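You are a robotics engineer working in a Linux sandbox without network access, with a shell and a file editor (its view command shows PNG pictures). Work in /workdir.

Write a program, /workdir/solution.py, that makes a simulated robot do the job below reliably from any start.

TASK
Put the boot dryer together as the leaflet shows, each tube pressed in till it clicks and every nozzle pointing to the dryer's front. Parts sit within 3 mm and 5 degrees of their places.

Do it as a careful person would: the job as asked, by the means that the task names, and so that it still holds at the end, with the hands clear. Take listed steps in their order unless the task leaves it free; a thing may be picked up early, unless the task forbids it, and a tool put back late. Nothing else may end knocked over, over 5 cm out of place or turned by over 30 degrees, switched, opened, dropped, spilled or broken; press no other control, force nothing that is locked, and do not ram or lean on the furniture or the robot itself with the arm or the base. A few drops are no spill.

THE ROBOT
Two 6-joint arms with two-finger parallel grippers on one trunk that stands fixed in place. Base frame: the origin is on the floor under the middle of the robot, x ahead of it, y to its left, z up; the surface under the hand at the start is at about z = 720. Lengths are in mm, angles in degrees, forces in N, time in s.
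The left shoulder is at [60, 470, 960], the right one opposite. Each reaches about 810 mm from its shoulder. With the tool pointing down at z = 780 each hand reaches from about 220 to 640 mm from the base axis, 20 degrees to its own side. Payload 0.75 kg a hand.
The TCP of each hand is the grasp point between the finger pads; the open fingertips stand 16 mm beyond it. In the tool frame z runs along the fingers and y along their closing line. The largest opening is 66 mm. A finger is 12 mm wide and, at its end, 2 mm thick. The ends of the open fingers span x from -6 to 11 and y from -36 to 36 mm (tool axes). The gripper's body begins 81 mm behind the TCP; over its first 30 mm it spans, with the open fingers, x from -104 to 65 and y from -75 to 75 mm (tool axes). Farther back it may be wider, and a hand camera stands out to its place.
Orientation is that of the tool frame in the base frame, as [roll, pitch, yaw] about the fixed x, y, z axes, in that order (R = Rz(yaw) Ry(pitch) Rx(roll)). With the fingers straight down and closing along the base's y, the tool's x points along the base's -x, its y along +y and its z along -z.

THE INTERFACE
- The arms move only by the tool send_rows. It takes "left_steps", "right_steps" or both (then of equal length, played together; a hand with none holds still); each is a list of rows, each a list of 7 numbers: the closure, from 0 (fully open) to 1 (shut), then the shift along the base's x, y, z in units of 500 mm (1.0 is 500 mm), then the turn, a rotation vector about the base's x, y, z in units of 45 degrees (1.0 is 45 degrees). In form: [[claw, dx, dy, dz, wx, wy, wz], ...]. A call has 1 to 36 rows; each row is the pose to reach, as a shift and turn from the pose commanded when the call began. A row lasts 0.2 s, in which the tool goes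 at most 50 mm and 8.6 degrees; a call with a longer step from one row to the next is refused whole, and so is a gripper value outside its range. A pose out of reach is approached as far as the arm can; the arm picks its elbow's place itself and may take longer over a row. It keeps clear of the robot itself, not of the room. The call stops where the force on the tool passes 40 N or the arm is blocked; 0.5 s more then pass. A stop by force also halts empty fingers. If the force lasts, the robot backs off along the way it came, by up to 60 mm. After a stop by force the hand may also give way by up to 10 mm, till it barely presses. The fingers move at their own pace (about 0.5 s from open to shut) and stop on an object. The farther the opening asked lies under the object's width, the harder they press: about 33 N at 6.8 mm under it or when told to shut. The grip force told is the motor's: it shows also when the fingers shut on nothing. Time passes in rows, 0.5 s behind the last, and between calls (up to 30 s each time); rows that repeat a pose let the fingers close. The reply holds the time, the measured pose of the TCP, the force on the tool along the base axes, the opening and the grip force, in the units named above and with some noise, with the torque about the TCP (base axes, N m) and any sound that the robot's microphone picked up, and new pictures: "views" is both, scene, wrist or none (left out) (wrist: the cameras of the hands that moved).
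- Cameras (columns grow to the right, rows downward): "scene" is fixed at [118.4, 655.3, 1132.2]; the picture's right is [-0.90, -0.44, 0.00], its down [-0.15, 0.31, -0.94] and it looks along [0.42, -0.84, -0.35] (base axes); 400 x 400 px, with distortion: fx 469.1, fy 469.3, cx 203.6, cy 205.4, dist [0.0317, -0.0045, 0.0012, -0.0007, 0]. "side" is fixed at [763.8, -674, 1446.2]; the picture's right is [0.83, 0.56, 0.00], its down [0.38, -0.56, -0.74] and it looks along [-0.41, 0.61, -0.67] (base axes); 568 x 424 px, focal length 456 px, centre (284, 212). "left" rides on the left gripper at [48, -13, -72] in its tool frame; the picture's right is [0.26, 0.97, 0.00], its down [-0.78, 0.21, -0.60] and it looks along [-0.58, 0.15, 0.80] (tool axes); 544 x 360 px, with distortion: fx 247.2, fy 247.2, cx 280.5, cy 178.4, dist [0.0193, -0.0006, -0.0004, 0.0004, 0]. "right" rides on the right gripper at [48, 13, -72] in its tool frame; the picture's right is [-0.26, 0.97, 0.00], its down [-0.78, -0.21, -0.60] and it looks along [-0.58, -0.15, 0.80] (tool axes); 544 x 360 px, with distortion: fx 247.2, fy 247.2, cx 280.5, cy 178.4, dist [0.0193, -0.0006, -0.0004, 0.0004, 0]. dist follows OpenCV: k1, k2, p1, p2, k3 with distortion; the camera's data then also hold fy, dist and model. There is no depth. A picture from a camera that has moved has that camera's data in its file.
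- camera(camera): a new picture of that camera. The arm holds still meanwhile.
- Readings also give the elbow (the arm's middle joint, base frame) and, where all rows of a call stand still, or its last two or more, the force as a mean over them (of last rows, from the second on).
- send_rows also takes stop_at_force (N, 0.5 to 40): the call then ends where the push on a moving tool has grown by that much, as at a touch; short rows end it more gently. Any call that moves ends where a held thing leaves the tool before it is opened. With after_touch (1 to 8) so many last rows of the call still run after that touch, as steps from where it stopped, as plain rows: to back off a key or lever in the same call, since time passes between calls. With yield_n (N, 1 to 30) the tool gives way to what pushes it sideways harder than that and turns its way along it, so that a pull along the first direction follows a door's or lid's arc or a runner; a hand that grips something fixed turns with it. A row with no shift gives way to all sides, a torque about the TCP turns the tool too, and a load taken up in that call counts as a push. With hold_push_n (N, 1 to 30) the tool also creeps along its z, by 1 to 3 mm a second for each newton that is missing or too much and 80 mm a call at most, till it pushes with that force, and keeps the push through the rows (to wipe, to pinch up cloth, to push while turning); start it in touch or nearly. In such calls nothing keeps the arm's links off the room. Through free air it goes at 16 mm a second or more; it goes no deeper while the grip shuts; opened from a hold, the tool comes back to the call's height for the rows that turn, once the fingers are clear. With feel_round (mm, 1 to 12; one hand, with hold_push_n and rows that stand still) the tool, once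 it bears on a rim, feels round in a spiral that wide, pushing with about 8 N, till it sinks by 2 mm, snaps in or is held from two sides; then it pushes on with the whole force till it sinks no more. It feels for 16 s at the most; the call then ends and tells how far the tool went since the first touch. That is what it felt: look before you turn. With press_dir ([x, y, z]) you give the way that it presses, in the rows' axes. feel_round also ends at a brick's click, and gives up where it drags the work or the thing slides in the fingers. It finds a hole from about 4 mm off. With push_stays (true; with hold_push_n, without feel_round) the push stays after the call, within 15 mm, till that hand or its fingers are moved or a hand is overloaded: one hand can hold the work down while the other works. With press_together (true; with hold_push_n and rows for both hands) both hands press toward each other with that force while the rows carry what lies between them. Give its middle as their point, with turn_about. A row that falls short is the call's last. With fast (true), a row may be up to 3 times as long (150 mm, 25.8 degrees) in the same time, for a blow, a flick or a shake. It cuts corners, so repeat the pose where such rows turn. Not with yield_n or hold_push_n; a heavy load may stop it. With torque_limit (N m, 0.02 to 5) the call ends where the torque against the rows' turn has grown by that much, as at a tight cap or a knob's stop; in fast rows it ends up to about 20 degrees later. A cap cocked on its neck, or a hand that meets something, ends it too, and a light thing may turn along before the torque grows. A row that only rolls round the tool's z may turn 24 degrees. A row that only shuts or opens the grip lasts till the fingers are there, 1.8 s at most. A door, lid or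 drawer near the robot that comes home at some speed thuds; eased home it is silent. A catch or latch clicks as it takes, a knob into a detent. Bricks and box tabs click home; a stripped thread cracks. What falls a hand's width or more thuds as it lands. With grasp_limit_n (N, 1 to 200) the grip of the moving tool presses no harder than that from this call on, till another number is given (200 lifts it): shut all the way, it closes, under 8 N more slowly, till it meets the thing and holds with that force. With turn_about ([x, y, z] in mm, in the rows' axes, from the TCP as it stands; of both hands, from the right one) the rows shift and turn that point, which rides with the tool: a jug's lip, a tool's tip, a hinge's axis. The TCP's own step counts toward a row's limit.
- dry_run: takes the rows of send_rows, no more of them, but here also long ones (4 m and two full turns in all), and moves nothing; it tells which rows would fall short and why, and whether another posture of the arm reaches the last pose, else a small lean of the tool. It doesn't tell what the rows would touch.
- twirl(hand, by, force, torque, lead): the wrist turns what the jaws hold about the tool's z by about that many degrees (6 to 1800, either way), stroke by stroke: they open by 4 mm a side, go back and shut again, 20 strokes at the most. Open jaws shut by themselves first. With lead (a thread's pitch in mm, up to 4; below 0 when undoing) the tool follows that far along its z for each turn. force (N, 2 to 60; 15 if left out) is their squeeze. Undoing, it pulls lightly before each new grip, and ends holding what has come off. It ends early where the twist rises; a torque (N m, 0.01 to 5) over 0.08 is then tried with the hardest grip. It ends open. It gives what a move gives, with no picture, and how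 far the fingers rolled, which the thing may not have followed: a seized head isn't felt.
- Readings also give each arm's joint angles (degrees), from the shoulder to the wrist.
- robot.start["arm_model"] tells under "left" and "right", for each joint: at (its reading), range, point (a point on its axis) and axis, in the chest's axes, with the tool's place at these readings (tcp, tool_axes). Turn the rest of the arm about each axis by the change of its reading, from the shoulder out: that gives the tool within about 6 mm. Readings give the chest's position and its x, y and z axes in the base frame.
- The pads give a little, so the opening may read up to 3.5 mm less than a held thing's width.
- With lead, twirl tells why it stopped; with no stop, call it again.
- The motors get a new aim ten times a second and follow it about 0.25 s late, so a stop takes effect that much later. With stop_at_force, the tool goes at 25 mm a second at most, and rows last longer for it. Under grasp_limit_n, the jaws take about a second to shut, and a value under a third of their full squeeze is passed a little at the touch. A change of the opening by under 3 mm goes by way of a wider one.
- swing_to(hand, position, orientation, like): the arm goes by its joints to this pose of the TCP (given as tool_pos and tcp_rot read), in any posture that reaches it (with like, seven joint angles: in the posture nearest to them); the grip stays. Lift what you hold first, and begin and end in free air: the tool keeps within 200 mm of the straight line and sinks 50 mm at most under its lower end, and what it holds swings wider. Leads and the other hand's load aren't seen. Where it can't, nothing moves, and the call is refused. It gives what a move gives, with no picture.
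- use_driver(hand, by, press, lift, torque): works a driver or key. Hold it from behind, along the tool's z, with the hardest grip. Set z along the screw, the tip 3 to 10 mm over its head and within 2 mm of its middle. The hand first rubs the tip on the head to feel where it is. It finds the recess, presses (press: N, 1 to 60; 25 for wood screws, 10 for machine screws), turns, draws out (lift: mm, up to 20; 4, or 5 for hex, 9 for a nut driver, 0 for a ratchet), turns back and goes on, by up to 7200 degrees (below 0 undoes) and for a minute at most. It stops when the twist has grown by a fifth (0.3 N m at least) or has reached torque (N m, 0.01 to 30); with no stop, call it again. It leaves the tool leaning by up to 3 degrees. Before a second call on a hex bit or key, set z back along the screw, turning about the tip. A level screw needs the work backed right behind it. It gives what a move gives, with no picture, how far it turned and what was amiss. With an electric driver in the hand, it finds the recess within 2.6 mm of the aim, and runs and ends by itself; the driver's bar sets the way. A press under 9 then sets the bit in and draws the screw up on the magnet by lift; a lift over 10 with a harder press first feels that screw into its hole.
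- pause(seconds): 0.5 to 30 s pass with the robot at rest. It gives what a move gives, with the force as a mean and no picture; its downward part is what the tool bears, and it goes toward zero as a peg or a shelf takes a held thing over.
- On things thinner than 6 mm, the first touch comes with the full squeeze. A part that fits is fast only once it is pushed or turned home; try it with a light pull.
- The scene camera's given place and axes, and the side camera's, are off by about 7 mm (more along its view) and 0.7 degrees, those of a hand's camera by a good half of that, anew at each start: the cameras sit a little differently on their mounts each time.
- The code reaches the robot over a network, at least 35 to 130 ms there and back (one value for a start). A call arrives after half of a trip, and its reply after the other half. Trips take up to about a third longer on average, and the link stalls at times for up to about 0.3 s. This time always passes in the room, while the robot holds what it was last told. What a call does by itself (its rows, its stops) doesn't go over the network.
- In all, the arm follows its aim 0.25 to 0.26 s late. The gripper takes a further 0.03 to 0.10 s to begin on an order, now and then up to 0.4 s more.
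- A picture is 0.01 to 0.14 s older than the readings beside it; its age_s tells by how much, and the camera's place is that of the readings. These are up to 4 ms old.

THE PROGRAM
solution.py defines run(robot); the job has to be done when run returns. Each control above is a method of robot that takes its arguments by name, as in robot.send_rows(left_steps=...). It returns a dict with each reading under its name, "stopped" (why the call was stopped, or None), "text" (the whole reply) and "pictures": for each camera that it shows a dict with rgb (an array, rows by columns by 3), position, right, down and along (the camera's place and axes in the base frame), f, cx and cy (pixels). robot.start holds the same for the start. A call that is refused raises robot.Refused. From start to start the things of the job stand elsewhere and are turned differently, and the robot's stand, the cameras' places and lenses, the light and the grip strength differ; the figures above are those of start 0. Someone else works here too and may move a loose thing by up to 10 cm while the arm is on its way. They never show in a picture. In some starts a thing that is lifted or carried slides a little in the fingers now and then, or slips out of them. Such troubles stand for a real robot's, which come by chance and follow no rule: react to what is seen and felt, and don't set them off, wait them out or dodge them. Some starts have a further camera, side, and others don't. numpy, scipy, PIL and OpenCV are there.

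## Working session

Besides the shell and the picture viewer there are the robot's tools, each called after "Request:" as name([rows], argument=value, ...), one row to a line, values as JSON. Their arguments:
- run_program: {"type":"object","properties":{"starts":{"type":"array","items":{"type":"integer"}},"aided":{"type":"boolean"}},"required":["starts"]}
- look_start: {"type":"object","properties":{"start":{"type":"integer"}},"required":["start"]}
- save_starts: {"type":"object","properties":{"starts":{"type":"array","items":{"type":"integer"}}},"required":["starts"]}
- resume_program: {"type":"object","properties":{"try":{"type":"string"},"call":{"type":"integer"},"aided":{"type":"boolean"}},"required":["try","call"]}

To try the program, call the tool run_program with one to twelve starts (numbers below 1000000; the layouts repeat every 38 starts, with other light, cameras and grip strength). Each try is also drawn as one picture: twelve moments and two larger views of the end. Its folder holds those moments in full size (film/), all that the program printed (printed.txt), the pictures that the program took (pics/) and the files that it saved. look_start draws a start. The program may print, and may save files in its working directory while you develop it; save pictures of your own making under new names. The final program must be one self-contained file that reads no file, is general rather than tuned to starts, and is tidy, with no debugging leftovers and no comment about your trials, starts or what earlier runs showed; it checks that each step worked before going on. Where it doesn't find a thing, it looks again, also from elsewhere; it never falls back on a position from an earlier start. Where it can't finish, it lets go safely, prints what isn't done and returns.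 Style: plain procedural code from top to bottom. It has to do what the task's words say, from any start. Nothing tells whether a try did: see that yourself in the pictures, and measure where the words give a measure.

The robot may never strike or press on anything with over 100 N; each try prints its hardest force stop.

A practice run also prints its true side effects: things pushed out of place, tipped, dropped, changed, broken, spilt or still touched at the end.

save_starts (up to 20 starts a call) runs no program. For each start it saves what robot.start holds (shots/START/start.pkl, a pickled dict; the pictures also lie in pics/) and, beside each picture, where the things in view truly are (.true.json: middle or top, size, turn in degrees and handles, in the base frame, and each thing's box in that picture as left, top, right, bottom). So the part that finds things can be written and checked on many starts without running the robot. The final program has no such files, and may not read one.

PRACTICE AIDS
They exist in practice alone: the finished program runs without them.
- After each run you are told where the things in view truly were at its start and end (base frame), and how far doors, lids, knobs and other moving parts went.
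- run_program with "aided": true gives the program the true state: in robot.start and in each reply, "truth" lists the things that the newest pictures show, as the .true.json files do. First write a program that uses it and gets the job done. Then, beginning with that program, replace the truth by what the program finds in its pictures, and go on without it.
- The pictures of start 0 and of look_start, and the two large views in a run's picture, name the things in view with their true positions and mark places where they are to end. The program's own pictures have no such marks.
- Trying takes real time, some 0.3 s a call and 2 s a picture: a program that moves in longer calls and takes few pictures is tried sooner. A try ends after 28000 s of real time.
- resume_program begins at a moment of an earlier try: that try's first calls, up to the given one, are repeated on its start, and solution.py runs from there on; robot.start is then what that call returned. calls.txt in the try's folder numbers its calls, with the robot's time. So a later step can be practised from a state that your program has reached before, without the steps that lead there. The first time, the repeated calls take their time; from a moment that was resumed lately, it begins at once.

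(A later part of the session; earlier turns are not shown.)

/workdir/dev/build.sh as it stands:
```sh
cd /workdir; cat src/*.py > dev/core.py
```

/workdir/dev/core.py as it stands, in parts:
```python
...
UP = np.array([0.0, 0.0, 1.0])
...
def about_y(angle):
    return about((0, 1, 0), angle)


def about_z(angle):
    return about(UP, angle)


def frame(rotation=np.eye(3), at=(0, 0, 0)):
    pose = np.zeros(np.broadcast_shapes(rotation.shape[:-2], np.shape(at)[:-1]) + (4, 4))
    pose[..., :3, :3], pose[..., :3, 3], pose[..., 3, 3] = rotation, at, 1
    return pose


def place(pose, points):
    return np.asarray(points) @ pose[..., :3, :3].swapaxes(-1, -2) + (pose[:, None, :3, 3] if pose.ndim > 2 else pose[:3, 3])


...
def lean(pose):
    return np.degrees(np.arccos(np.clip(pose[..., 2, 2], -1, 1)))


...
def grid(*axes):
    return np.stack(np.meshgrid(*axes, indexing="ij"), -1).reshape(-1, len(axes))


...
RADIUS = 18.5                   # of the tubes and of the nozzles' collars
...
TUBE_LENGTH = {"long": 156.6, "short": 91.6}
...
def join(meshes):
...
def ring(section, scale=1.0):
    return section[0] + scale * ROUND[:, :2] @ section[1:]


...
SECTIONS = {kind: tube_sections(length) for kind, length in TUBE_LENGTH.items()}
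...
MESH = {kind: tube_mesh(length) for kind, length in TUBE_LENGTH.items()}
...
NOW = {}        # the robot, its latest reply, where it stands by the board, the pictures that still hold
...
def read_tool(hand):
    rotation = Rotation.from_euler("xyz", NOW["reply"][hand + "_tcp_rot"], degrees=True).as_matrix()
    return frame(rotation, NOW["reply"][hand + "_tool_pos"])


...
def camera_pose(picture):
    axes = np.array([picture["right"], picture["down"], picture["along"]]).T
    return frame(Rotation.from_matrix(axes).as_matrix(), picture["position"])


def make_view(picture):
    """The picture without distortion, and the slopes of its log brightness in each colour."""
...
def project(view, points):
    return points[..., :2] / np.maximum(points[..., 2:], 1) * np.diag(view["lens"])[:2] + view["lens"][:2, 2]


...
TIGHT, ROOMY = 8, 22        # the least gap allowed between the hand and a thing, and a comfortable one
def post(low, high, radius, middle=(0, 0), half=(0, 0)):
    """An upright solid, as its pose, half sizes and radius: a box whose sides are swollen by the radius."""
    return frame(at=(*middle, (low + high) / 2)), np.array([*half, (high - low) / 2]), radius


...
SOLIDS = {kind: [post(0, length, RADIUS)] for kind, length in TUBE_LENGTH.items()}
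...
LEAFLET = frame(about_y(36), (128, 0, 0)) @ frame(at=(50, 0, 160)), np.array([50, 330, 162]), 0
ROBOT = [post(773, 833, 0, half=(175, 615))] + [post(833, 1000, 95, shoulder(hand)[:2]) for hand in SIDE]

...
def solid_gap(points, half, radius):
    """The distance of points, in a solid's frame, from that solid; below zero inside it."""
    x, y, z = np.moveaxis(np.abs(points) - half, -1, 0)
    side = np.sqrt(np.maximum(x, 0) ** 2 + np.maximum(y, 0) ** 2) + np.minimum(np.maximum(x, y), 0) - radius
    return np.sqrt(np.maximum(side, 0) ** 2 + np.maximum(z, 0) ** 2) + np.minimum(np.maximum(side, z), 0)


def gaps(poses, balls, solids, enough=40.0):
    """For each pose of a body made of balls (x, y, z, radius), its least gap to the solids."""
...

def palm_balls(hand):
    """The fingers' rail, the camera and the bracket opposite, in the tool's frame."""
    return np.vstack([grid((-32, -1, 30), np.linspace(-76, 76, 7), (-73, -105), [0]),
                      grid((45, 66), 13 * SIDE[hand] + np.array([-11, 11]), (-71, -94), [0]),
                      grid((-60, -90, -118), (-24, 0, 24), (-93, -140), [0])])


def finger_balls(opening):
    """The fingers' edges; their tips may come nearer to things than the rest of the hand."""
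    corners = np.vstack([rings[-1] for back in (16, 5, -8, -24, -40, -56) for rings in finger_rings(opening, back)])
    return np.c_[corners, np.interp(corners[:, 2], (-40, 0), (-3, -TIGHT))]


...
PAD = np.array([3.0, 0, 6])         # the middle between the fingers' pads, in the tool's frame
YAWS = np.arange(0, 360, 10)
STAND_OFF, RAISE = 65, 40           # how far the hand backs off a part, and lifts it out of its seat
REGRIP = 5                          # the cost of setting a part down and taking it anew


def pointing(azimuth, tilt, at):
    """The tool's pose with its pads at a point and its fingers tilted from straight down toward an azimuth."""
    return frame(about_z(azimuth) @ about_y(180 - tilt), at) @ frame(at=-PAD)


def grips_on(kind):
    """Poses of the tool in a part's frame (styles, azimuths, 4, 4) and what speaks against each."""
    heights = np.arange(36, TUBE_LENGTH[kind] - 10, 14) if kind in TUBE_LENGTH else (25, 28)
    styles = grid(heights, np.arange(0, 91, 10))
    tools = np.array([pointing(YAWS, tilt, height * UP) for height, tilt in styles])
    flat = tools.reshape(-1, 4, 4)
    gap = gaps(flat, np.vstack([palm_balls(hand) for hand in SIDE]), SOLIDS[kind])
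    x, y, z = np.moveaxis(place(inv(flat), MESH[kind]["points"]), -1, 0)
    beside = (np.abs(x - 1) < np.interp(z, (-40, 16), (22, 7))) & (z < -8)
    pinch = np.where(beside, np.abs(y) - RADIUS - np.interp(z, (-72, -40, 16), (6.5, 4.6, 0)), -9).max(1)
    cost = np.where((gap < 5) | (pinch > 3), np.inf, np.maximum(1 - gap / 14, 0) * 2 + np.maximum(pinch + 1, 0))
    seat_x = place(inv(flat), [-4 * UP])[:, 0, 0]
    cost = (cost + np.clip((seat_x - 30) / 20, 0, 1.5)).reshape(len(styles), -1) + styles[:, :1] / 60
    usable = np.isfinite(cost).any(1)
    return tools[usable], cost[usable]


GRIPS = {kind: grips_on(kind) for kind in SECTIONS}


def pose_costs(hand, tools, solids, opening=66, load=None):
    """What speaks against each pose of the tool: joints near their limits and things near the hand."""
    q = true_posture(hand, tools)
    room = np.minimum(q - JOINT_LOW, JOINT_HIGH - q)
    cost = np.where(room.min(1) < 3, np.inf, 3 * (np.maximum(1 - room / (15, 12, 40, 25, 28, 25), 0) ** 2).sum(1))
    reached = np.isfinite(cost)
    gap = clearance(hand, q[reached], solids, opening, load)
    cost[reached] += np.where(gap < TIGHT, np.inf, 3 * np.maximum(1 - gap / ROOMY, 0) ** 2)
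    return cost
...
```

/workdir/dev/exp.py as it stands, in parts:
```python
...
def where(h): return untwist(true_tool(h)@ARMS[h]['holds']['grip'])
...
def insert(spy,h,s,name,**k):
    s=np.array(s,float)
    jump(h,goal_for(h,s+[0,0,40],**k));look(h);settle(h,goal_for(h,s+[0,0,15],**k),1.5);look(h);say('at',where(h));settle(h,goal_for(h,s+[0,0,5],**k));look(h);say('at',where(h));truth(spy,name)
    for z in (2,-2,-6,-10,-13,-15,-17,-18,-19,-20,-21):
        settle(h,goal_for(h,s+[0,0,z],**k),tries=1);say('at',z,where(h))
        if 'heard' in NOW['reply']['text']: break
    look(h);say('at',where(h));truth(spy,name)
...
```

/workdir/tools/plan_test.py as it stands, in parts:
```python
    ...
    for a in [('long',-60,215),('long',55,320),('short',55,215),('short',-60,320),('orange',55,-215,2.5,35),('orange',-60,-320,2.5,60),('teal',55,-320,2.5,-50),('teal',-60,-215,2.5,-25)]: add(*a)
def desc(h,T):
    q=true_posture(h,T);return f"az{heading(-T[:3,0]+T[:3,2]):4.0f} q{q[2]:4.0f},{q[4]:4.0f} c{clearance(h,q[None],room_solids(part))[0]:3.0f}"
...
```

```bash
cd /workdir; python - <<'EOF'
s=open('src/g_plan.py').read()
old=s[s.index('    gap = gaps(flat, np.vstack([palm'):s.index('    usable = np')]
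new='''    gap = gaps(flat, np.vstack([finger_balls(66), palm_balls("left"), palm_balls("right")]), SOLIDS[kind])
    sight = gaps(flat, np.linspace((48, 0, -72, 0), (24, 0, -30, 0), 5), SOLIDS[kind])
    x, y, z = np.moveaxis(place(inv(flat), MESH[kind]["points"]), -1, 0)
    beside = (np.abs(x - 1) < np.interp(z, (-40, 16), (22, 7))) & (z < -8)
    pinch = np.where(beside, np.abs(y) - RADIUS - np.interp(z, (-72, -40, 16), (6.5, 4.6, 0)), -9).max(1)
    cost = np.where((gap < TIGHT) | (pinch > 3), np.inf, 2 * np.maximum(1 - gap / 16, 0) + np.maximum(pinch + 1, 0))
    cost += np.clip(2 - sight / 5, 0, 5) + np.clip((place(inv(flat), [-4 * UP])[:, 0, 0] - 30) / 20, 0, 1.5)
    cost = cost.reshape(len(styles), -1) + styles[:, :1] / 60
'''
open('src/g_plan.py','w').write(s.replace(old,new))
EOF
sh dev/build.sh; python - <<'EOF'
import sys;sys.path.insert(0,'dev')
from core import *
np.set_printoptions(suppress=True,precision=1,linewidth=220)
for k in ('orange','teal'):
    T,c=GRIPS[k];print(k)
    for t,r in zip(T,c): print(f"{place(t[0],PAD)[2]:3.0f} {180-lean(t[0]):3.0f}",r[:19])
for k in ('long','short'):
    T,c=GRIPS[k];print(k,[(round(place(t[0],PAD)[2]),round(180-lean(t[0])),round(float(r[0]),1)) for t,r in zip(T,c)])
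EOF
```

```text
orange
 25   0 [inf inf inf inf inf inf inf inf inf inf inf inf inf inf inf inf inf 2.2 1. ]
 25  10 [inf inf inf inf inf inf inf inf inf inf inf inf inf inf inf inf 3.7 0.7 0.4]
 25  20 [inf inf inf inf inf inf inf inf inf inf inf inf inf inf inf inf 1.2 0.4 0.4]
 25  30 [inf inf inf inf inf inf inf inf inf inf inf inf inf inf 2.8 1.8 0.4 0.4 0.4]
 25  40 [inf inf inf inf inf inf inf inf inf inf inf inf 2.1 0.9 0.4 0.4 0.4 0.4 0.4]
 25  50 [inf inf inf inf inf inf inf inf inf inf 1.3 0.7 0.4 0.4 0.4 0.4 0.4 0.4 0.4]
 25  60 [inf inf inf inf inf inf inf inf 1.3 0.7 0.4 0.4 0.4 0.4 0.4 0.4 0.4 0.4 0.4]
 25  70 [1.4 inf inf 1.3 1.2 1.3 1.1 0.6 0.4 0.4 0.4 0.4 0.4 0.4 0.4 0.4 0.4 0.4 0.4]
 25  80 [0.5 0.6 0.5 0.5 0.5 0.5 0.5 0.5 0.5 0.5 0.5 0.5 0.5 0.5 0.5 0.5 0.5 0.5 0.5]
 25  90 [0.5 0.5 0.5 0.5 0.5 0.5 0.5 0.5 0.5 0.5 0.5 0.5 0.5 0.5 0.5 0.5 0.5 0.5 0.5]
 28   0 [4.5 5.7 inf inf inf inf inf inf inf inf inf inf inf inf inf inf inf 2.1 0.7]
 28  10 [inf inf inf inf inf inf inf inf inf inf inf inf inf inf inf inf inf 1.  0.5]
 28  20 [inf inf inf inf inf inf inf inf inf inf inf inf inf inf inf inf 1.5 0.5 0.5]
 28  30 [inf inf inf inf inf inf inf inf inf inf inf inf inf inf 3.  2.1 0.5 0.5 0.5]
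 28  40 [inf inf inf inf inf inf inf inf inf inf inf inf 4.9 2.3 0.5 0.6 0.5 0.5 0.5]
 28  50 [inf inf inf inf inf inf inf inf inf inf 2.4 0.8 0.5 0.5 0.5 0.5 0.5 0.5 0.5]
 28  60 [inf inf inf inf inf inf inf inf inf 1.  0.5 0.5 0.5 0.5 0.5 0.5 0.5 0.5 0.5]
 28  70 [1.4 1.5 inf 1.6 1.5 1.6 1.5 1.1 0.6 0.6 0.6 0.6 0.6 0.6 0.6 0.6 0.6 0.6 0.6]
 28  80 [0.7 0.8 0.8 0.7 0.7 0.7 0.7 0.7 0.7 0.7 0.7 0.7 0.7 0.7 0.7 0.7 0.7 0.7 0.7]
 28  90 [0.7 0.7 0.7 0.7 0.7 0.7 0.7 0.7 0.7 0.7 0.7 0.7 0.7 0.7 0.7 0.7 0.7 0.7 0.7]
teal
 25   0 [3.7 5.4 inf inf inf inf inf inf inf inf inf inf inf inf inf inf inf 3.3 0.5]
 25  10 [2.7 6.6 inf inf inf inf inf inf inf inf inf inf inf inf inf inf inf 1.3 0.4]
 25  20 [1.2 4.8 inf inf inf inf inf inf inf inf inf inf inf inf inf inf 2.8 0.4 0.4]
 25  30 [0.6 4.  inf inf inf inf inf inf inf inf inf inf inf inf inf 2.4 0.6 0.4 0.4]
 25  40 [0.4 3.9 inf inf inf inf inf inf inf inf inf inf 4.5 2.2 0.4 0.4 0.4 0.4 0.4]
 25  50 [0.4 4.  inf inf inf inf inf inf inf inf inf 0.9 0.6 0.4 0.4 0.4 0.4 0.4 0.4]
 25  60 [0.4 1.9 2.1 3.5 0.8 2.1 3.9 3.2 1.1 1.  0.6 0.4 0.4 0.4 0.4 0.4 0.4 0.4 0.4]
 25  70 [0.4 0.4 0.6 0.5 0.4 0.4 0.4 0.6 0.5 0.4 0.4 0.4 0.4 0.4 0.4 0.4 0.4 0.4 0.4]
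 25  80 [0.5 0.5 0.5 0.5 0.5 0.5 0.5 0.5 0.5 0.5 0.5 0.5 0.5 0.5 0.5 0.5 0.5 0.5 0.5]
 25  90 [0.5 0.5 0.5 0.5 0.5 0.5 0.5 0.5 0.5 0.5 0.5 0.5 0.5 0.5 0.5 0.5 0.5 0.5 0.5]
 28   0 [3.7 5.6 inf inf inf inf inf inf inf inf inf inf inf inf inf inf inf 3.4 0.5]
 28  10 [2.5 6.6 inf inf inf inf inf inf inf inf inf inf inf inf inf inf inf 1.6 0.5]
 28  20 [1.6 5.5 inf inf inf inf inf inf inf inf inf inf inf inf inf inf 3.  1.  0.5]
 28  30 [0.5 4.  inf inf inf inf inf inf inf inf inf inf inf inf inf 2.7 0.8 0.5 0.5]
 28  40 [0.5 4.1 inf inf inf inf inf inf inf inf inf inf inf inf 2.3 0.7 0.5 0.5 0.5]
 28  50 [0.5 4.2 inf inf inf inf inf inf inf inf inf 3.5 0.9 0.5 0.5 0.5 0.5 0.5 0.5]
 28  60 [0.5 4.5 inf inf 4.7 inf 4.4 inf 1.3 1.3 1.  0.6 0.5 0.5 0.5 0.5 0.5 0.5 0.5]
 28  70 [0.6 0.6 0.8 0.8 0.9 0.9 0.8 0.9 0.9 0.7 0.6 0.6 0.6 0.6 0.6 0.6 0.6 0.6 0.6]
 28  80 [0.7 0.7 0.7 0.7 0.7 0.7 0.7 0.7 0.7 0.7 0.7 0.7 0.7 0.7 0.7 0.7 0.7 0.7 0.7]
 28  90 [0.7 0.7 0.7 0.7 0.7 0.7 0.7 0.7 0.7 0.7 0.7 0.7 0.7 0.7 0.7 0.7 0.7 0.7 0.7]
long [(36, 50, 1.0), (36, 60, 1.0), (36, 70, 1.1), (36, 80, 1.2), (36, 90, 1.2), (50, 50, 1.6), (50, 60, 1.8), (50, 70, 2.0), (50, 80, 2.1), (50, 90, 2.2), (64, 50, 2.3), (64, 60, 2.6), (64, 70, 2.6), (64, 80, 2.6), (64, 90, 2.6), (78, 50, 2.8), (78, 60, 2.8), (78, 70, 2.8), (78, 80, 2.8), (78, 90, 2.8), (92, 0, 3.2), (92, 10, 2.1), (92, 20, 2.3), (92, 30, 2.6), (92, 40, 3.0), (92, 50, 3.0), (92, 60, 3.0), (92, 70, 3.0), (92, 80, 3.0), (92, 90, 3.0), (106, 0, 3.3), (106, 10, 2.1), (106, 20, 2.3), (106, 30, 3.2), (106, 40, 3.3), (106, 50, 3.3), (106, 60, 3.3), (106, 70, 3.3), (106, 80, 3.3), (106, 90, 3.3), (120, 0, 3.5), (120, 10, 2.3), (120, 20, 2.8), (120, 30, 3.5), (120, 40, 3.5), (120, 50, 3.5), (120, 60, 3.5), (120, 70, 3.5), (120, 80, 3.5), (120, 90, 3.5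), (134, 0, 2.2), (134, 10, 2.2), (134, 20, 3.2), (134, 30, 3.7), (134, 40, 3.7), (134, 50, 3.7), (134, 60, 3.7), (134, 70, 3.7), (134, 80, 3.7), (134, 90, 3.7)]
short [(36, 0, 2.1), (36, 10, 0.9), (36, 20, 0.6), (36, 30, 0.6), (36, 40, 0.6), (36, 50, 0.8), (36, 60, 1.0), (36, 70, 1.1), (36, 80, 1.2), (36, 90, 1.2), (50, 0, 2.3), (50, 10, 1.1), (50, 20, 0.8), (50, 30, 0.8), (50, 40, 1.2), (50, 50, 1.6), (50, 60, 1.8), (50, 70, 2.0), (50, 80, 2.1), (50, 90, 2.2), (64, 0, 1.3), (64, 10, 1.2), (64, 20, 1.1), (64, 30, 1.4), (64, 40, 1.9), (64, 50, 2.3), (64, 60, 2.6), (64, 70, 2.6), (64, 80, 2.6), (64, 90, 2.6), (78, 0, 1.3), (78, 10, 1.3), (78, 20, 1.4), (78, 30, 2.0), (78, 40, 2.6), (78, 50, 2.8), (78, 60, 2.8), (78, 70, 2.8), (78, 80, 2.8), (78, 90, 2.8)]
```

```bash
cd /workdir; python - <<'EOF'
import sys;sys.path.insert(0,'dev')
from core import *
np.set_printoptions(suppress=True,precision=0,linewidth=220)
for kind in ('orange',):
  for h in (25,28):
    for tilt in range(0,91,10):
        flat=pointing(YAWS[:13],tilt,h*UP)
        g1=gaps(flat,finger_balls(66),SOLIDS[kind]);g2=gaps(flat,np.vstack([palm_balls("left"), palm_balls("right")]),SOLIDS[kind])
        x, y, z = np.moveaxis(place(inv(flat), MESH[kind]["points"]), -1, 0)
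        beside = (np.abs(x - 1) < np.interp(z, (-40, 16), (22, 7))) & (z < -8)
        pinch = np.where(beside, np.abs(y) - RADIUS - np.interp(z, (-72, -40, 16), (6.5, 4.6, 0)), -9).max(1)
        sight = gaps(flat, np.linspace((48, 0, -72, 0), (24, 0, -30, 0), 5), SOLIDS[kind])
        print(h,f'{tilt:2d}',' '.join(f'{a:3.0f},{b:2.0f},{c:2.0f},{d:2.0f}|' for a,b,c,d in zip(g1,g2,pinch,sight)))
EOF
```

```text
25  0  20, 7,-3,-8|  16, 7,-0,-8|  12, 5, 4,-8|   7, 5,10,-6|   0, 5,18,-5|  -4, 7,28,-3|  -4,11,30,-2|  -4,10,31, 0|  -3, 7,30, 2|   3, 7,29, 3|   5, 7,30, 5|  -1, 7,31, 6|   0,11,30, 7|
25 10  20, 4,-3,-3|  15, 3, 1,-4|   8, 2, 9,-4|   0, 2,14, 2|  -3, 2,24, 2|  -2, 3,28, 3|  -3, 8,30, 4|  -3, 7,31, 6|   5, 7,30, 7|   2, 7,29, 8|   0, 8,30,10|  -0,13,31,11|  -0,13,30,12|
25 20  21, 1,-3, 5|  14, 0, 3, 4|   8,-2,12, 6|   3, 6,19, 9|   4, 5,24, 9|   3, 4,28,10|   4, 8,30,11|   3, 8,31,11|  -2, 7,30,12|  -2, 8,29,14|  -2,15,30,15|  -2,14,31,16|  -2,16,22,16|
25 30  23, 3,-3,15|  18, 3, 4,15|  14, 1,12,15|  13, 0,19,15|  10, 0,24,15|   6, 1,28,16|   0, 4,31,16|  -3, 9,30,17|  -3, 9,29,17|  -3,14,29,18|  -3,15,30,18|  -2,19,15,19|   3,25, 9,20|
25 40  22,-4,-3,20|  19,-5, 4,19|  14,-4,12,19|  10, 2,19,19|   5, 1,24,19|   0,-1,27,20|  -2, 8,28,20|  -1,13,26,20|  -1,13,27,20|  -2,15,28,21|   1,21, 7,21|   6,28, 3,21|  11,31, 0,22|
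25 50  21, 2,-3,23|  17, 1, 4,23|  11, 2,12,23|   3, 6,19,23|  -2, 6,19,22|  -0, 7,19,22|  -0,10,20,22|  -2,14,21,22|   2,15, 2,23|   5,21,-2,23|   9,29,-2,23|  14,34,-4,23|  17,38,-3,23|
25 60  22, 1,-4,23|  15, 1,-3,23|   7, 1,-2,23|   2, 7, 2,23|   4, 5,-5,23|   4, 4,-6,23|   2,12,-6,23|   5,17,-6,23|   9,23,-6,23|  13,31,-6,23|  18,38,-5,23|  19,40,-4,23|  21,40,-4,23|
25 70  23, 8,-7,23|  17, 7,-7,23|  10, 5,-7,23|   9,10,-7,23|  10,10,-7,23|   9,12,-7,23|  11,20,-7,23|  15,26,-7,23|  18,33,-8,23|  21,40,-7,23|  23,40,-7,23|  23,40,-7,23|  23,40,-8,23|
25 80  23,16,-9,21|  23,15,-9,21|  20,16,-9,21|  20,19,-8,21|  20,20,-9,21|  20,24,-9,21|  22,31,-9,21|  23,37,-9,21|  23,40,-9,21|  23,40,-8,21|  23,40,-9,21|  23,40,-9,21|  23,40,-8,21|
25 90  23,29,-9,18|  23,28,-9,18|  23,29,-9,18|  23,31,-9,18|  23,33,-9,18|  23,37,-9,18|  23,40,-9,18|  23,40,-9,18|  23,40,-9,18|  23,40,-9,18|  23,40,-9,18|  23,40,-9,18|  23,40,-9,18|
28  0  20,10,-3,-6|  16,10, 0,-7|  12, 8, 4,-7|   7, 8,10,-7|   2, 8,18,-6|  -1,10,28,-4|  -1,13,31,-1|  -1,13,31, 1|  -0,10,30, 2|   2,10,29, 4|   4,10,30, 6|  -0,10,31, 7|   1,13,31, 8|
28 10  20, 5,-3,-5|  15, 4, 2,-6|   8, 3, 8,-5|   0, 4,14,-0|  -2, 5,25, 1|  -1, 6,28, 2|  -2,10,30, 4|  -3,10,31, 6|   5,10,30, 7|  -0,10,29, 8|  -2,11,30,10|  -2,16,31,12|  -2,16,31,13|
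28 20  20, 2,-3, 4|  13, 1, 3, 3|   6,-1,12, 4|   1, 7,19, 7|   2, 6,24, 8|   2, 5,28, 9|   1,10,31,10|   2,10,31,11|  -4, 9,30,12|  -5,11,29,13|  -5,17,30,15|  -5,17,31,16|  -5,19,22,17|
28 30  23, 6,-3,14|  16, 6, 5,14|  11, 4,12,14|  10, 3,19,14|  11, 3,24,14|   5, 4,28,15|  -0, 7,31,15|  -6,11,31,16|  -6,11,29,17|  -5,17,29,18|  -6,18,30,19|  -3,21,22,19|   3,27, 9,20|
28 40  22,-3,-3,19|  19,-4, 5,19|  15,-2,12,19|  10, 3,19,19|   5, 2,25,19|  -1, 0,28,19|  -4, 9,28,19|  -4,14,28,20|  -4,15,28,20|  -4,18,29,21|  -0,23,13,21|   5,29, 7,22|  11,33, 3,22|
28 50  21, 3,-3,22|  16, 2, 5,22|  12, 1,12,22|   4, 8,19,22|  -1, 6,21,22|  -1, 9,22,22|  -0,13,22,22|  -1,15,23,22|  -1,17,14,22|   3,23, 3,23|   8,31,-0,23|  14,36,-1,23|  16,40,-2,23|
28 60  21, 2,-3,23|  15, 2, 2,23|   6, 3, 5,23|   3, 8, 6,23|   5, 6,10,23|   5, 6, 8,23|   4,14,-6,23|   5,19,-6,23|   7,23,-6,23|  12,31,-6,23|  16,39,-5,23|  18,40,-4,23|  20,40,-4,23|
28 70  23, 9,-5,23|  15, 9,-5,23|   9, 6,-5,23|   8,10,-7,23|   9,11,-7,23|   8,13,-7,23|   9,20,-9,23|  12,26,-9,23|  16,33,-7,23|  20,40,-7,23|  21,40,-7,23|  22,40,-5,23|  22,40,-5,23|
28 80  23,16,-9,21|  21,15,-8,21|  18,15,-9,21|  18,19,-9,21|  18,19,-9,21|  18,23,-9,21|  19,30,-9,21|  21,36,-9,21|  23,40,-9,21|  23,40,-9,21|  23,40,-9,21|  23,40,-9,21|  23,40,-9,21|
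28 90  23,27,-9,18|  23,26,-9,18|  23,27,-9,18|  23,30,-9,18|  23,31,-9,18|  23,35,-9,18|  23,40,-9,18|  23,40,-9,18|  23,40,-9,18|  23,40,-9,18|  23,40,-9,18|  23,40,-9,18|  23,40,-9,18|
```

```bash
cd /workdir; python - <<'EOF'
s=open('src/d_room.py').read()
old=s[s.index('def palm_balls'):s.index('def finger_balls')]
s=s.replace(old,'')
s=s.replace('''ROBOT = [post(773''','''PALM = np.array([[(-32, 30), (-76, 76), (-105, -73)],       # in the tool's frame: the fingers' rail,
                 [(24, 66), (-24, 24), (-94, -71)],         # the camera
                 [(-118, -30), (-24, 24), (-140, -93)]])    # and the bracket opposite
PALM_BALLS = np.vstack([grid(*[np.linspace(a, b, (b - a) // 30 + 2) for a, b in box], [0]) for box in PALM])
ROBOT = [post(773''')
s=s.replace("palm_balls(hand)","PALM_BALLS")
open('src/d_room.py','w').write(s)
s=open('src/g_plan.py').read()
old=s[s.index('PAD = '):s.index('GRIPS = {')]
new='''YAWS = np.arange(0, 360, 10)
STAND_OFF, RAISE = 65, 40           # how far the hand backs off a part, and lifts it out of its seat
REGRIP = 5                          # the cost of setting a part down and taking it anew


def pointing(azimuth, tilt, at, depth=6):
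    """The tool's pose with a point between its pads and its fingers tilted from straight down toward an azimuth."""
    return frame(about_z(azimuth) @ about_y(180 - tilt), at) @ frame(at=(-3, 0, -depth))


def finger_gap(points, opening):
    """The distance of points in the tool's frame from the fingers, apart from their pads."""
    x, y, z = np.moveaxis(points, -1, 0)
    y = np.abs(y) - opening / 2
    return np.max([np.abs(x - 1) - np.interp(z, (-40, 16), (22, 7)), np.interp(z, (-72, -40, 16), (6.5, 4.6, 0)) - y,
                   y - np.interp(z, (-40, 16), (27, 2)), 5 * (z + 8)], axis=0)


def grips_on(kind):
    """Poses of the tool in a part's frame (styles, azimuths, 4, 4) and what speaks against each.

    A good grip is low, touches the part with the pads alone, and lets the camera see its foot.
    """
    heights, depths = (np.arange(36, TUBE_LENGTH[kind] - 10, 14), [6]) if kind in TUBE_LENGTH else ((24.5, 27.5), (6, 10))
    styles = grid(heights, np.arange(0, 91, 10), depths)
    tools = np.vstack([pointing(YAWS, tilt, height * UP, depth) for height, tilt, depth in styles])
    skin = place(inv(tools), np.vstack([ring(section) for section in SECTIONS[kind]]))
    palm = np.min([solid_gap(skin - box.mean(1), np.ptp(box, axis=1) / 2, 0).min(1) for box in PALM], axis=0)
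    fingers = np.minimum(finger_gap(skin, 2 * RADIUS), finger_gap(skin, 66) - 1).min(1)
    sight = gaps(tools, np.linspace((48, 0, -72, 0), (24, 0, -30, 0), 5), SOLIDS[kind])
    cost = np.where((palm < 4) | (fingers < -2), np.inf, 2 * np.maximum(1 - palm / 14, 0) + np.maximum(1 - fingers / 1.5, 0))
    cost += np.clip(2 - sight / 5, 0, 5) + np.clip((place(inv(tools), [-4 * UP])[:, 0, 0] - 30) / 20, 0, 1.5)
    cost = cost.reshape(len(styles), -1) + styles[:, :1] / 60 + (styles[:, 2:] - 6) / 10
    usable = np.isfinite(cost).any(1)
    return tools.reshape(len(styles), -1, 4, 4)[usable], cost[usable]


'''
open('src/g_plan.py','w').write(s.replace(old,new))
EOF
sh dev/build.sh; sed -i 's/^def desc/PAD=np.array([3,0,6.])\ndef desc/' tools/plan_test.py; python - <<'EOF'
import sys;sys.path.insert(0,'dev')
from core import *
np.set_printoptions(suppress=True,precision=1,linewidth=220)
print(len(PALM_BALLS))
for k in ('orange','teal'):
    T,c=GRIPS[k];print(k)
    for t,r in list(zip(T,c))[:14]+list(zip(T,c))[26:34]: print(f"{inv(t[0])[2,3]:3.0f} {180-lean(t[0]):3.0f}",r[:19])
EOF
python tools/plan_test.py 4 18 | cut -c1-150
```

```text
138
orange
 30   0 [5.1 6.1 inf inf inf inf inf inf inf inf inf inf inf inf inf inf inf 1.9 0.8]
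 34   0 [4.6 5.7 inf inf inf inf inf inf inf inf inf inf inf inf inf inf inf 2.1 0.8]
 30  10 [inf inf inf inf inf inf inf inf inf inf inf inf inf inf inf inf 2.3 0.9 0.4]
 34  10 [inf inf inf inf inf inf inf inf inf inf inf inf inf inf inf inf 2.9 1.5 0.8]
 29  20 [inf inf inf inf inf inf inf inf inf inf inf inf inf inf inf inf 1.2 0.5 0.4]
 33  20 [inf inf inf inf inf inf inf inf inf inf inf inf inf inf inf 2.9 1.8 0.8 0.8]
 27  30 [inf inf inf inf inf inf inf inf inf inf inf inf inf inf 2.  1.4 0.4 0.4 0.4]
 31  30 [inf inf inf inf inf inf inf inf inf inf inf inf inf inf 2.6 1.5 1.1 0.8 0.8]
 25  40 [inf inf inf inf inf inf inf inf inf inf inf 2.7 1.4 1.2 0.6 0.4 0.4 0.4 0.4]
 29  40 [inf inf inf inf inf inf inf inf inf inf inf 2.7 2.  1.6 1.  0.9 0.8 0.8 0.8]
 22  50 [inf inf inf inf inf inf inf inf 1.7 1.  0.4 0.4 0.4 0.4 0.4 0.4 0.4 0.4 0.4]
 26  50 [inf inf inf inf inf inf inf inf 2.1 0.9 0.8 0.8 0.8 0.8 0.8 0.8 0.8 0.8 0.8]
 18  60 [inf inf inf inf inf 1.6 1.  0.4 0.4 0.4 0.4 0.4 0.4 0.4 0.4 0.4 0.4 0.4 0.4]
 22  60 [1.9 2.3 2.9 2.9 2.6 1.4 0.8 0.8 0.8 0.8 0.8 0.8 0.8 0.8 0.8 0.8 0.8 0.8 0.8]
 30  30 [inf inf inf inf inf inf inf inf inf inf inf inf inf inf 2.2 1.8 0.6 0.5 0.5]
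 34  30 [inf inf inf inf inf inf inf inf inf inf inf inf inf inf 2.8 1.7 1.2 0.9 0.9]
 27  40 [inf inf inf inf inf inf inf inf inf inf inf inf 1.9 1.9 0.9 0.8 0.5 0.5 0.5]
 31  40 [inf inf inf inf inf inf inf inf inf inf inf inf 2.2 1.8 1.4 1.  0.9 0.9 0.9]
 24  50 [inf inf inf inf inf inf inf inf inf 1.5 1.3 0.7 0.5 0.5 0.5 0.5 0.5 0.5 0.5]
 28  50 [inf inf inf inf inf inf inf inf 2.7 1.9 1.  1.3 0.9 1.  0.9 0.9 0.9 0.9 0.9]
 20  60 [inf inf inf inf 4.  2.4 0.8 0.5 0.5 0.5 0.5 0.5 0.5 0.5 0.5 0.5 0.5 0.5 0.5]
 24  60 [1.8 3.  4.3 inf 3.9 2.2 0.9 0.9 0.9 0.9 0.9 0.9 0.9 0.9 0.9 0.9 0.9 0.9 0.9]
teal
 30   0 [3.7 5.2 inf inf inf inf inf inf inf inf inf inf inf inf inf inf inf 2.6 0.5]
 34   0 [4.1 5.7 inf inf inf inf inf inf inf inf inf inf inf inf inf inf inf 2.9 0.8]
 30  10 [2.7 4.8 inf inf inf inf inf inf inf inf inf inf inf inf inf inf inf 1.3 0.4]
 34  10 [2.9 5.  inf inf inf inf inf inf inf inf inf inf inf inf inf inf inf 1.9 0.8]
 29  20 [1.2 inf inf inf inf inf inf inf inf inf inf inf inf inf inf inf 1.7 0.9 0.4]
 33  20 [1.7 inf inf inf inf inf inf inf inf inf inf inf inf inf inf inf 2.2 1.2 0.8]
 27  30 [0.4 inf inf inf inf inf inf inf inf inf inf inf inf inf 2.6 1.9 0.8 0.4 0.4]
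 31  30 [0.8 inf inf inf inf inf inf inf inf inf inf inf inf inf 2.6 2.  1.4 0.9 0.8]
 25  40 [0.4 inf inf inf inf inf inf inf inf inf inf inf inf 1.6 0.8 0.8 0.4 0.4 0.4]
 29  40 [0.8 inf inf inf inf inf inf inf inf inf inf inf 2.8 2.1 1.3 0.9 0.8 0.8 0.8]
 22  50 [0.4 inf inf inf inf inf inf inf inf inf 1.4 0.6 0.5 0.4 0.4 0.4 0.4 0.4 0.4]
 26  50 [0.8 inf inf inf inf inf inf inf inf 2.7 1.2 0.8 0.8 0.8 0.8 0.8 0.8 0.8 0.8]
 18  60 [0.4 1.6 1.4 1.5 0.9 1.6 1.2 1.6 0.4 0.4 0.4 0.4 0.4 0.4 0.4 0.4 0.4 0.4 0.4]
 22  60 [0.8 1.7 1.9 1.2 1.3 1.5 1.8 1.3 0.8 0.8 0.8 0.8 0.8 0.8 0.8 0.8 0.8 0.8 0.8]
 30  30 [0.5 inf inf inf inf inf inf inf inf inf inf inf inf inf inf 2.1 1.  0.8 0.5]
 34  30 [0.9 inf inf inf inf inf inf inf inf inf inf inf inf inf 2.8 2.6 1.6 1.  0.9]
 27  40 [0.5 inf inf inf inf inf inf inf inf inf inf inf inf 1.9 1.5 1.2 0.5 0.5 0.5]
 31  40 [0.9 inf inf inf inf inf inf inf inf inf inf inf inf 2.4 1.5 1.6 1.1 0.9 0.9]
 24  50 [0.5 inf inf inf inf inf inf inf inf inf 2.6 1.8 1.2 0.5 0.5 0.5 0.5 0.5 0.5]
 28  50 [0.9 inf inf inf inf inf inf inf inf inf 2.3 1.5 1.5 1.1 0.9 0.9 0.9 0.9 0.9]
 20  60 [0.5 2.5 2.6 2.5 2.4 1.8 2.7 2.6 1.2 0.5 0.5 0.5 0.5 0.5 0.5 0.5 0.5 0.5 0.5]
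 24  60 [0.9 2.4 2.2 2.7 2.1 2.3 2.4 2.8 0.9 0.9 0.9 0.9 0.9 0.9 0.9 0.9 0.9 0.9 0.9]
{'long': (63, 36, 4, 4), 'short': (40, 36, 4, 4), 'orange': (40, 36, 4, 4), 'teal': (40, 36, 4, 4)}
(470, 20) 4
    long    1.2 l h  36 t 60 rel -90 | [ 55. 320.] az -90 q  88,  71 c 31 -> [ 42.1 -75.   58.2] yaw 10 az -80 q  61,  35 c 17
    long    1.6 l h  50 t 50 rel  30 | [-60. 215.] az  30 q 113,  55 c 21 -> [42.1 75.  58.2] yaw 230 az-100 q  70,  62 c 30
    orange  3.6 r h  30 t 60 rel  60 | [ -60. -320.] az 120 q  95,  80 c 13 -> [ 42.1  75.  198.1] yaw 0 az  60 q  58,  20 c 23
    orange 11.1 r h  32 t  0 rel   0 | [  55. -215.] az  35 q  64,  65 c 13 -> [ -60.  -320.     2.5] yaw 0 az   0 q 111,  41 c 18
    orange  0.9 r h  24 t 50 rel 100 | [ -60. -320.] az 100 q 113,  59 c 15 -> [ 42.1 -75.  198.1] yaw 0 az 100 q  56,  70 c 23
    short   0.8 l h  36 t 50 rel-110 | [-60. 320.] az-110 q 107,  68 c 31 -> [-39.9 -45.   58.2] yaw 100 az -10 q  75,  45 c 23
    short   0.8 l h  36 t 50 rel -60 | [ 55. 215.] az -60 q 108,  34 c 25 -> [-39.9  45.   58.2] yaw 50 az -10 q  99,  37 c 23
    teal    1.6 r h  28 t 60 rel   0 | [ -60. -215.] az -25 q 107,  62 c 11 -> [-39.9  45.  133.1] yaw 0 az   0 q  51,  65 c 23
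    teal    1.6 r h  31 t 40 rel   0 | [  55. -320.] az -50 q  90,  55 c 12 -> [-39.9 -45.  133.1] yaw 0 az   0 q  76,  56 c 18
  time 30.309069395065308
(520, 70) 18
    long    1.5 l h  36 t 60 rel -80 | [ 55. 320.] az -80 q  80,  70 c 31 -> [ 42.1 -75.   58.2] yaw 10 az -70 q  65,  30 c 15
    long    1.6 l h  50 t 50 rel  30 | [-60. 215.] az  30 q 115,  49 c 21 -> [42.1 75.  58.2] yaw 0 az  30 q  63,  65 c 34
    orange  6.9 r h  30 t 60 rel  60 | [ -60. -320.] az 120 q  79,  83 c 13 -> [ 42.1 -75.  198.1] yaw 310 az  10 q  60,  43 c 23
    orange  0.5 l h  24 t 80 rel  30 | [ 42.1 -75. ] az -20 q  76,  36 c 23 -> [ 42.1  75.  198.1] yaw 0 az  30 q  66,  79 c 23
    orange 13.1 r h  31 t 10 rel   0 | [  55. -215.] az  35 q  48,  63 c 13 -> [ -60.  -320.     2.5] yaw 10 az  10 q 102,  36 c 16
    orange  0.8 r h  24 t 60 rel  80 | [ -60. -320.] az  90 q 105,  61 c 16 -> [ 42.1 -75.  198.1] yaw 0 az  80 q  55,  48 c 23
    short   0.8 l h  36 t 50 rel -90 | [-60. 320.] az -90 q 106,  63 c 31 -> [-39.9 -45.   58.2] yaw 80 az -10 q  82,  37 c 23
    short   0.8 l h  36 t 50 rel -60 | [ 55. 215.] az -60 q  97,  38 c 25 -> [-39.9  45.   58.2] yaw 60 az  -0 q  97,  39 c 21
    teal    2.5 r h  26 t 60 rel  30 | [ -60. -215.] az   5 q 111,  46 c 13 -> [-39.9  45.  133.1] yaw 0 az  30 q  55,  31 c 21
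    teal    2.2 r h  30 t 50 rel   0 | [  55. -320.] az -50 q  65,  69 c 12 -> [-39.9 -45.  133.1] yaw 0 az   0 q  54,  59 c 15
  time 31.953266620635986
```

```bash
cd /workdir; python - <<'EOF'
import sys,pickle;sys.path.insert(0,'dev')
from core import *
ims=[]
for s,h in ((0,'left'),(23,'left'),(6,'right'),(31,'left'),(36,'left'),(16,'right')):
    d=pickle.load(open(f'shots/{s}/start.pkl','rb'));NOW['reply']=d
    p=d['pictures']['scene'];v=make_view(p);C=inv(camera_pose(p))@read_tool(h)
    c=project(v,place(C,[0,0,-50]));k=4
    M=np.array([[k,0,300-k*c[0]],[0,k,300-k*c[1]]]);im=cv2.warpAffine(v['rgb'][:,:,::-1],M,(600,600),flags=cv2.INTER_CUBIC)
    im=(255*(im/255.)**.5).astype(np.uint8)
    f=lambda P:tuple((project(v,place(C,P))*k+M[:,2]).astype(int).tolist())
    for y in(-33,33):cv2.circle(im,f([3,y,16]),3,(0,0,255),-1)
    for z,col in((-73,(0,255,0)),(-81,(255,0,255))):
        for x in (-32,30):
            for y in (-76,76): cv2.circle(im,f([x,y,z]),3,col,-1)
    ims.append(im)
cv2.imwrite('v/o.jpg',np.vstack([np.hstack(ims[:3]),np.hstack(ims[3:])]))
EOF
```

```text
(no output)
```

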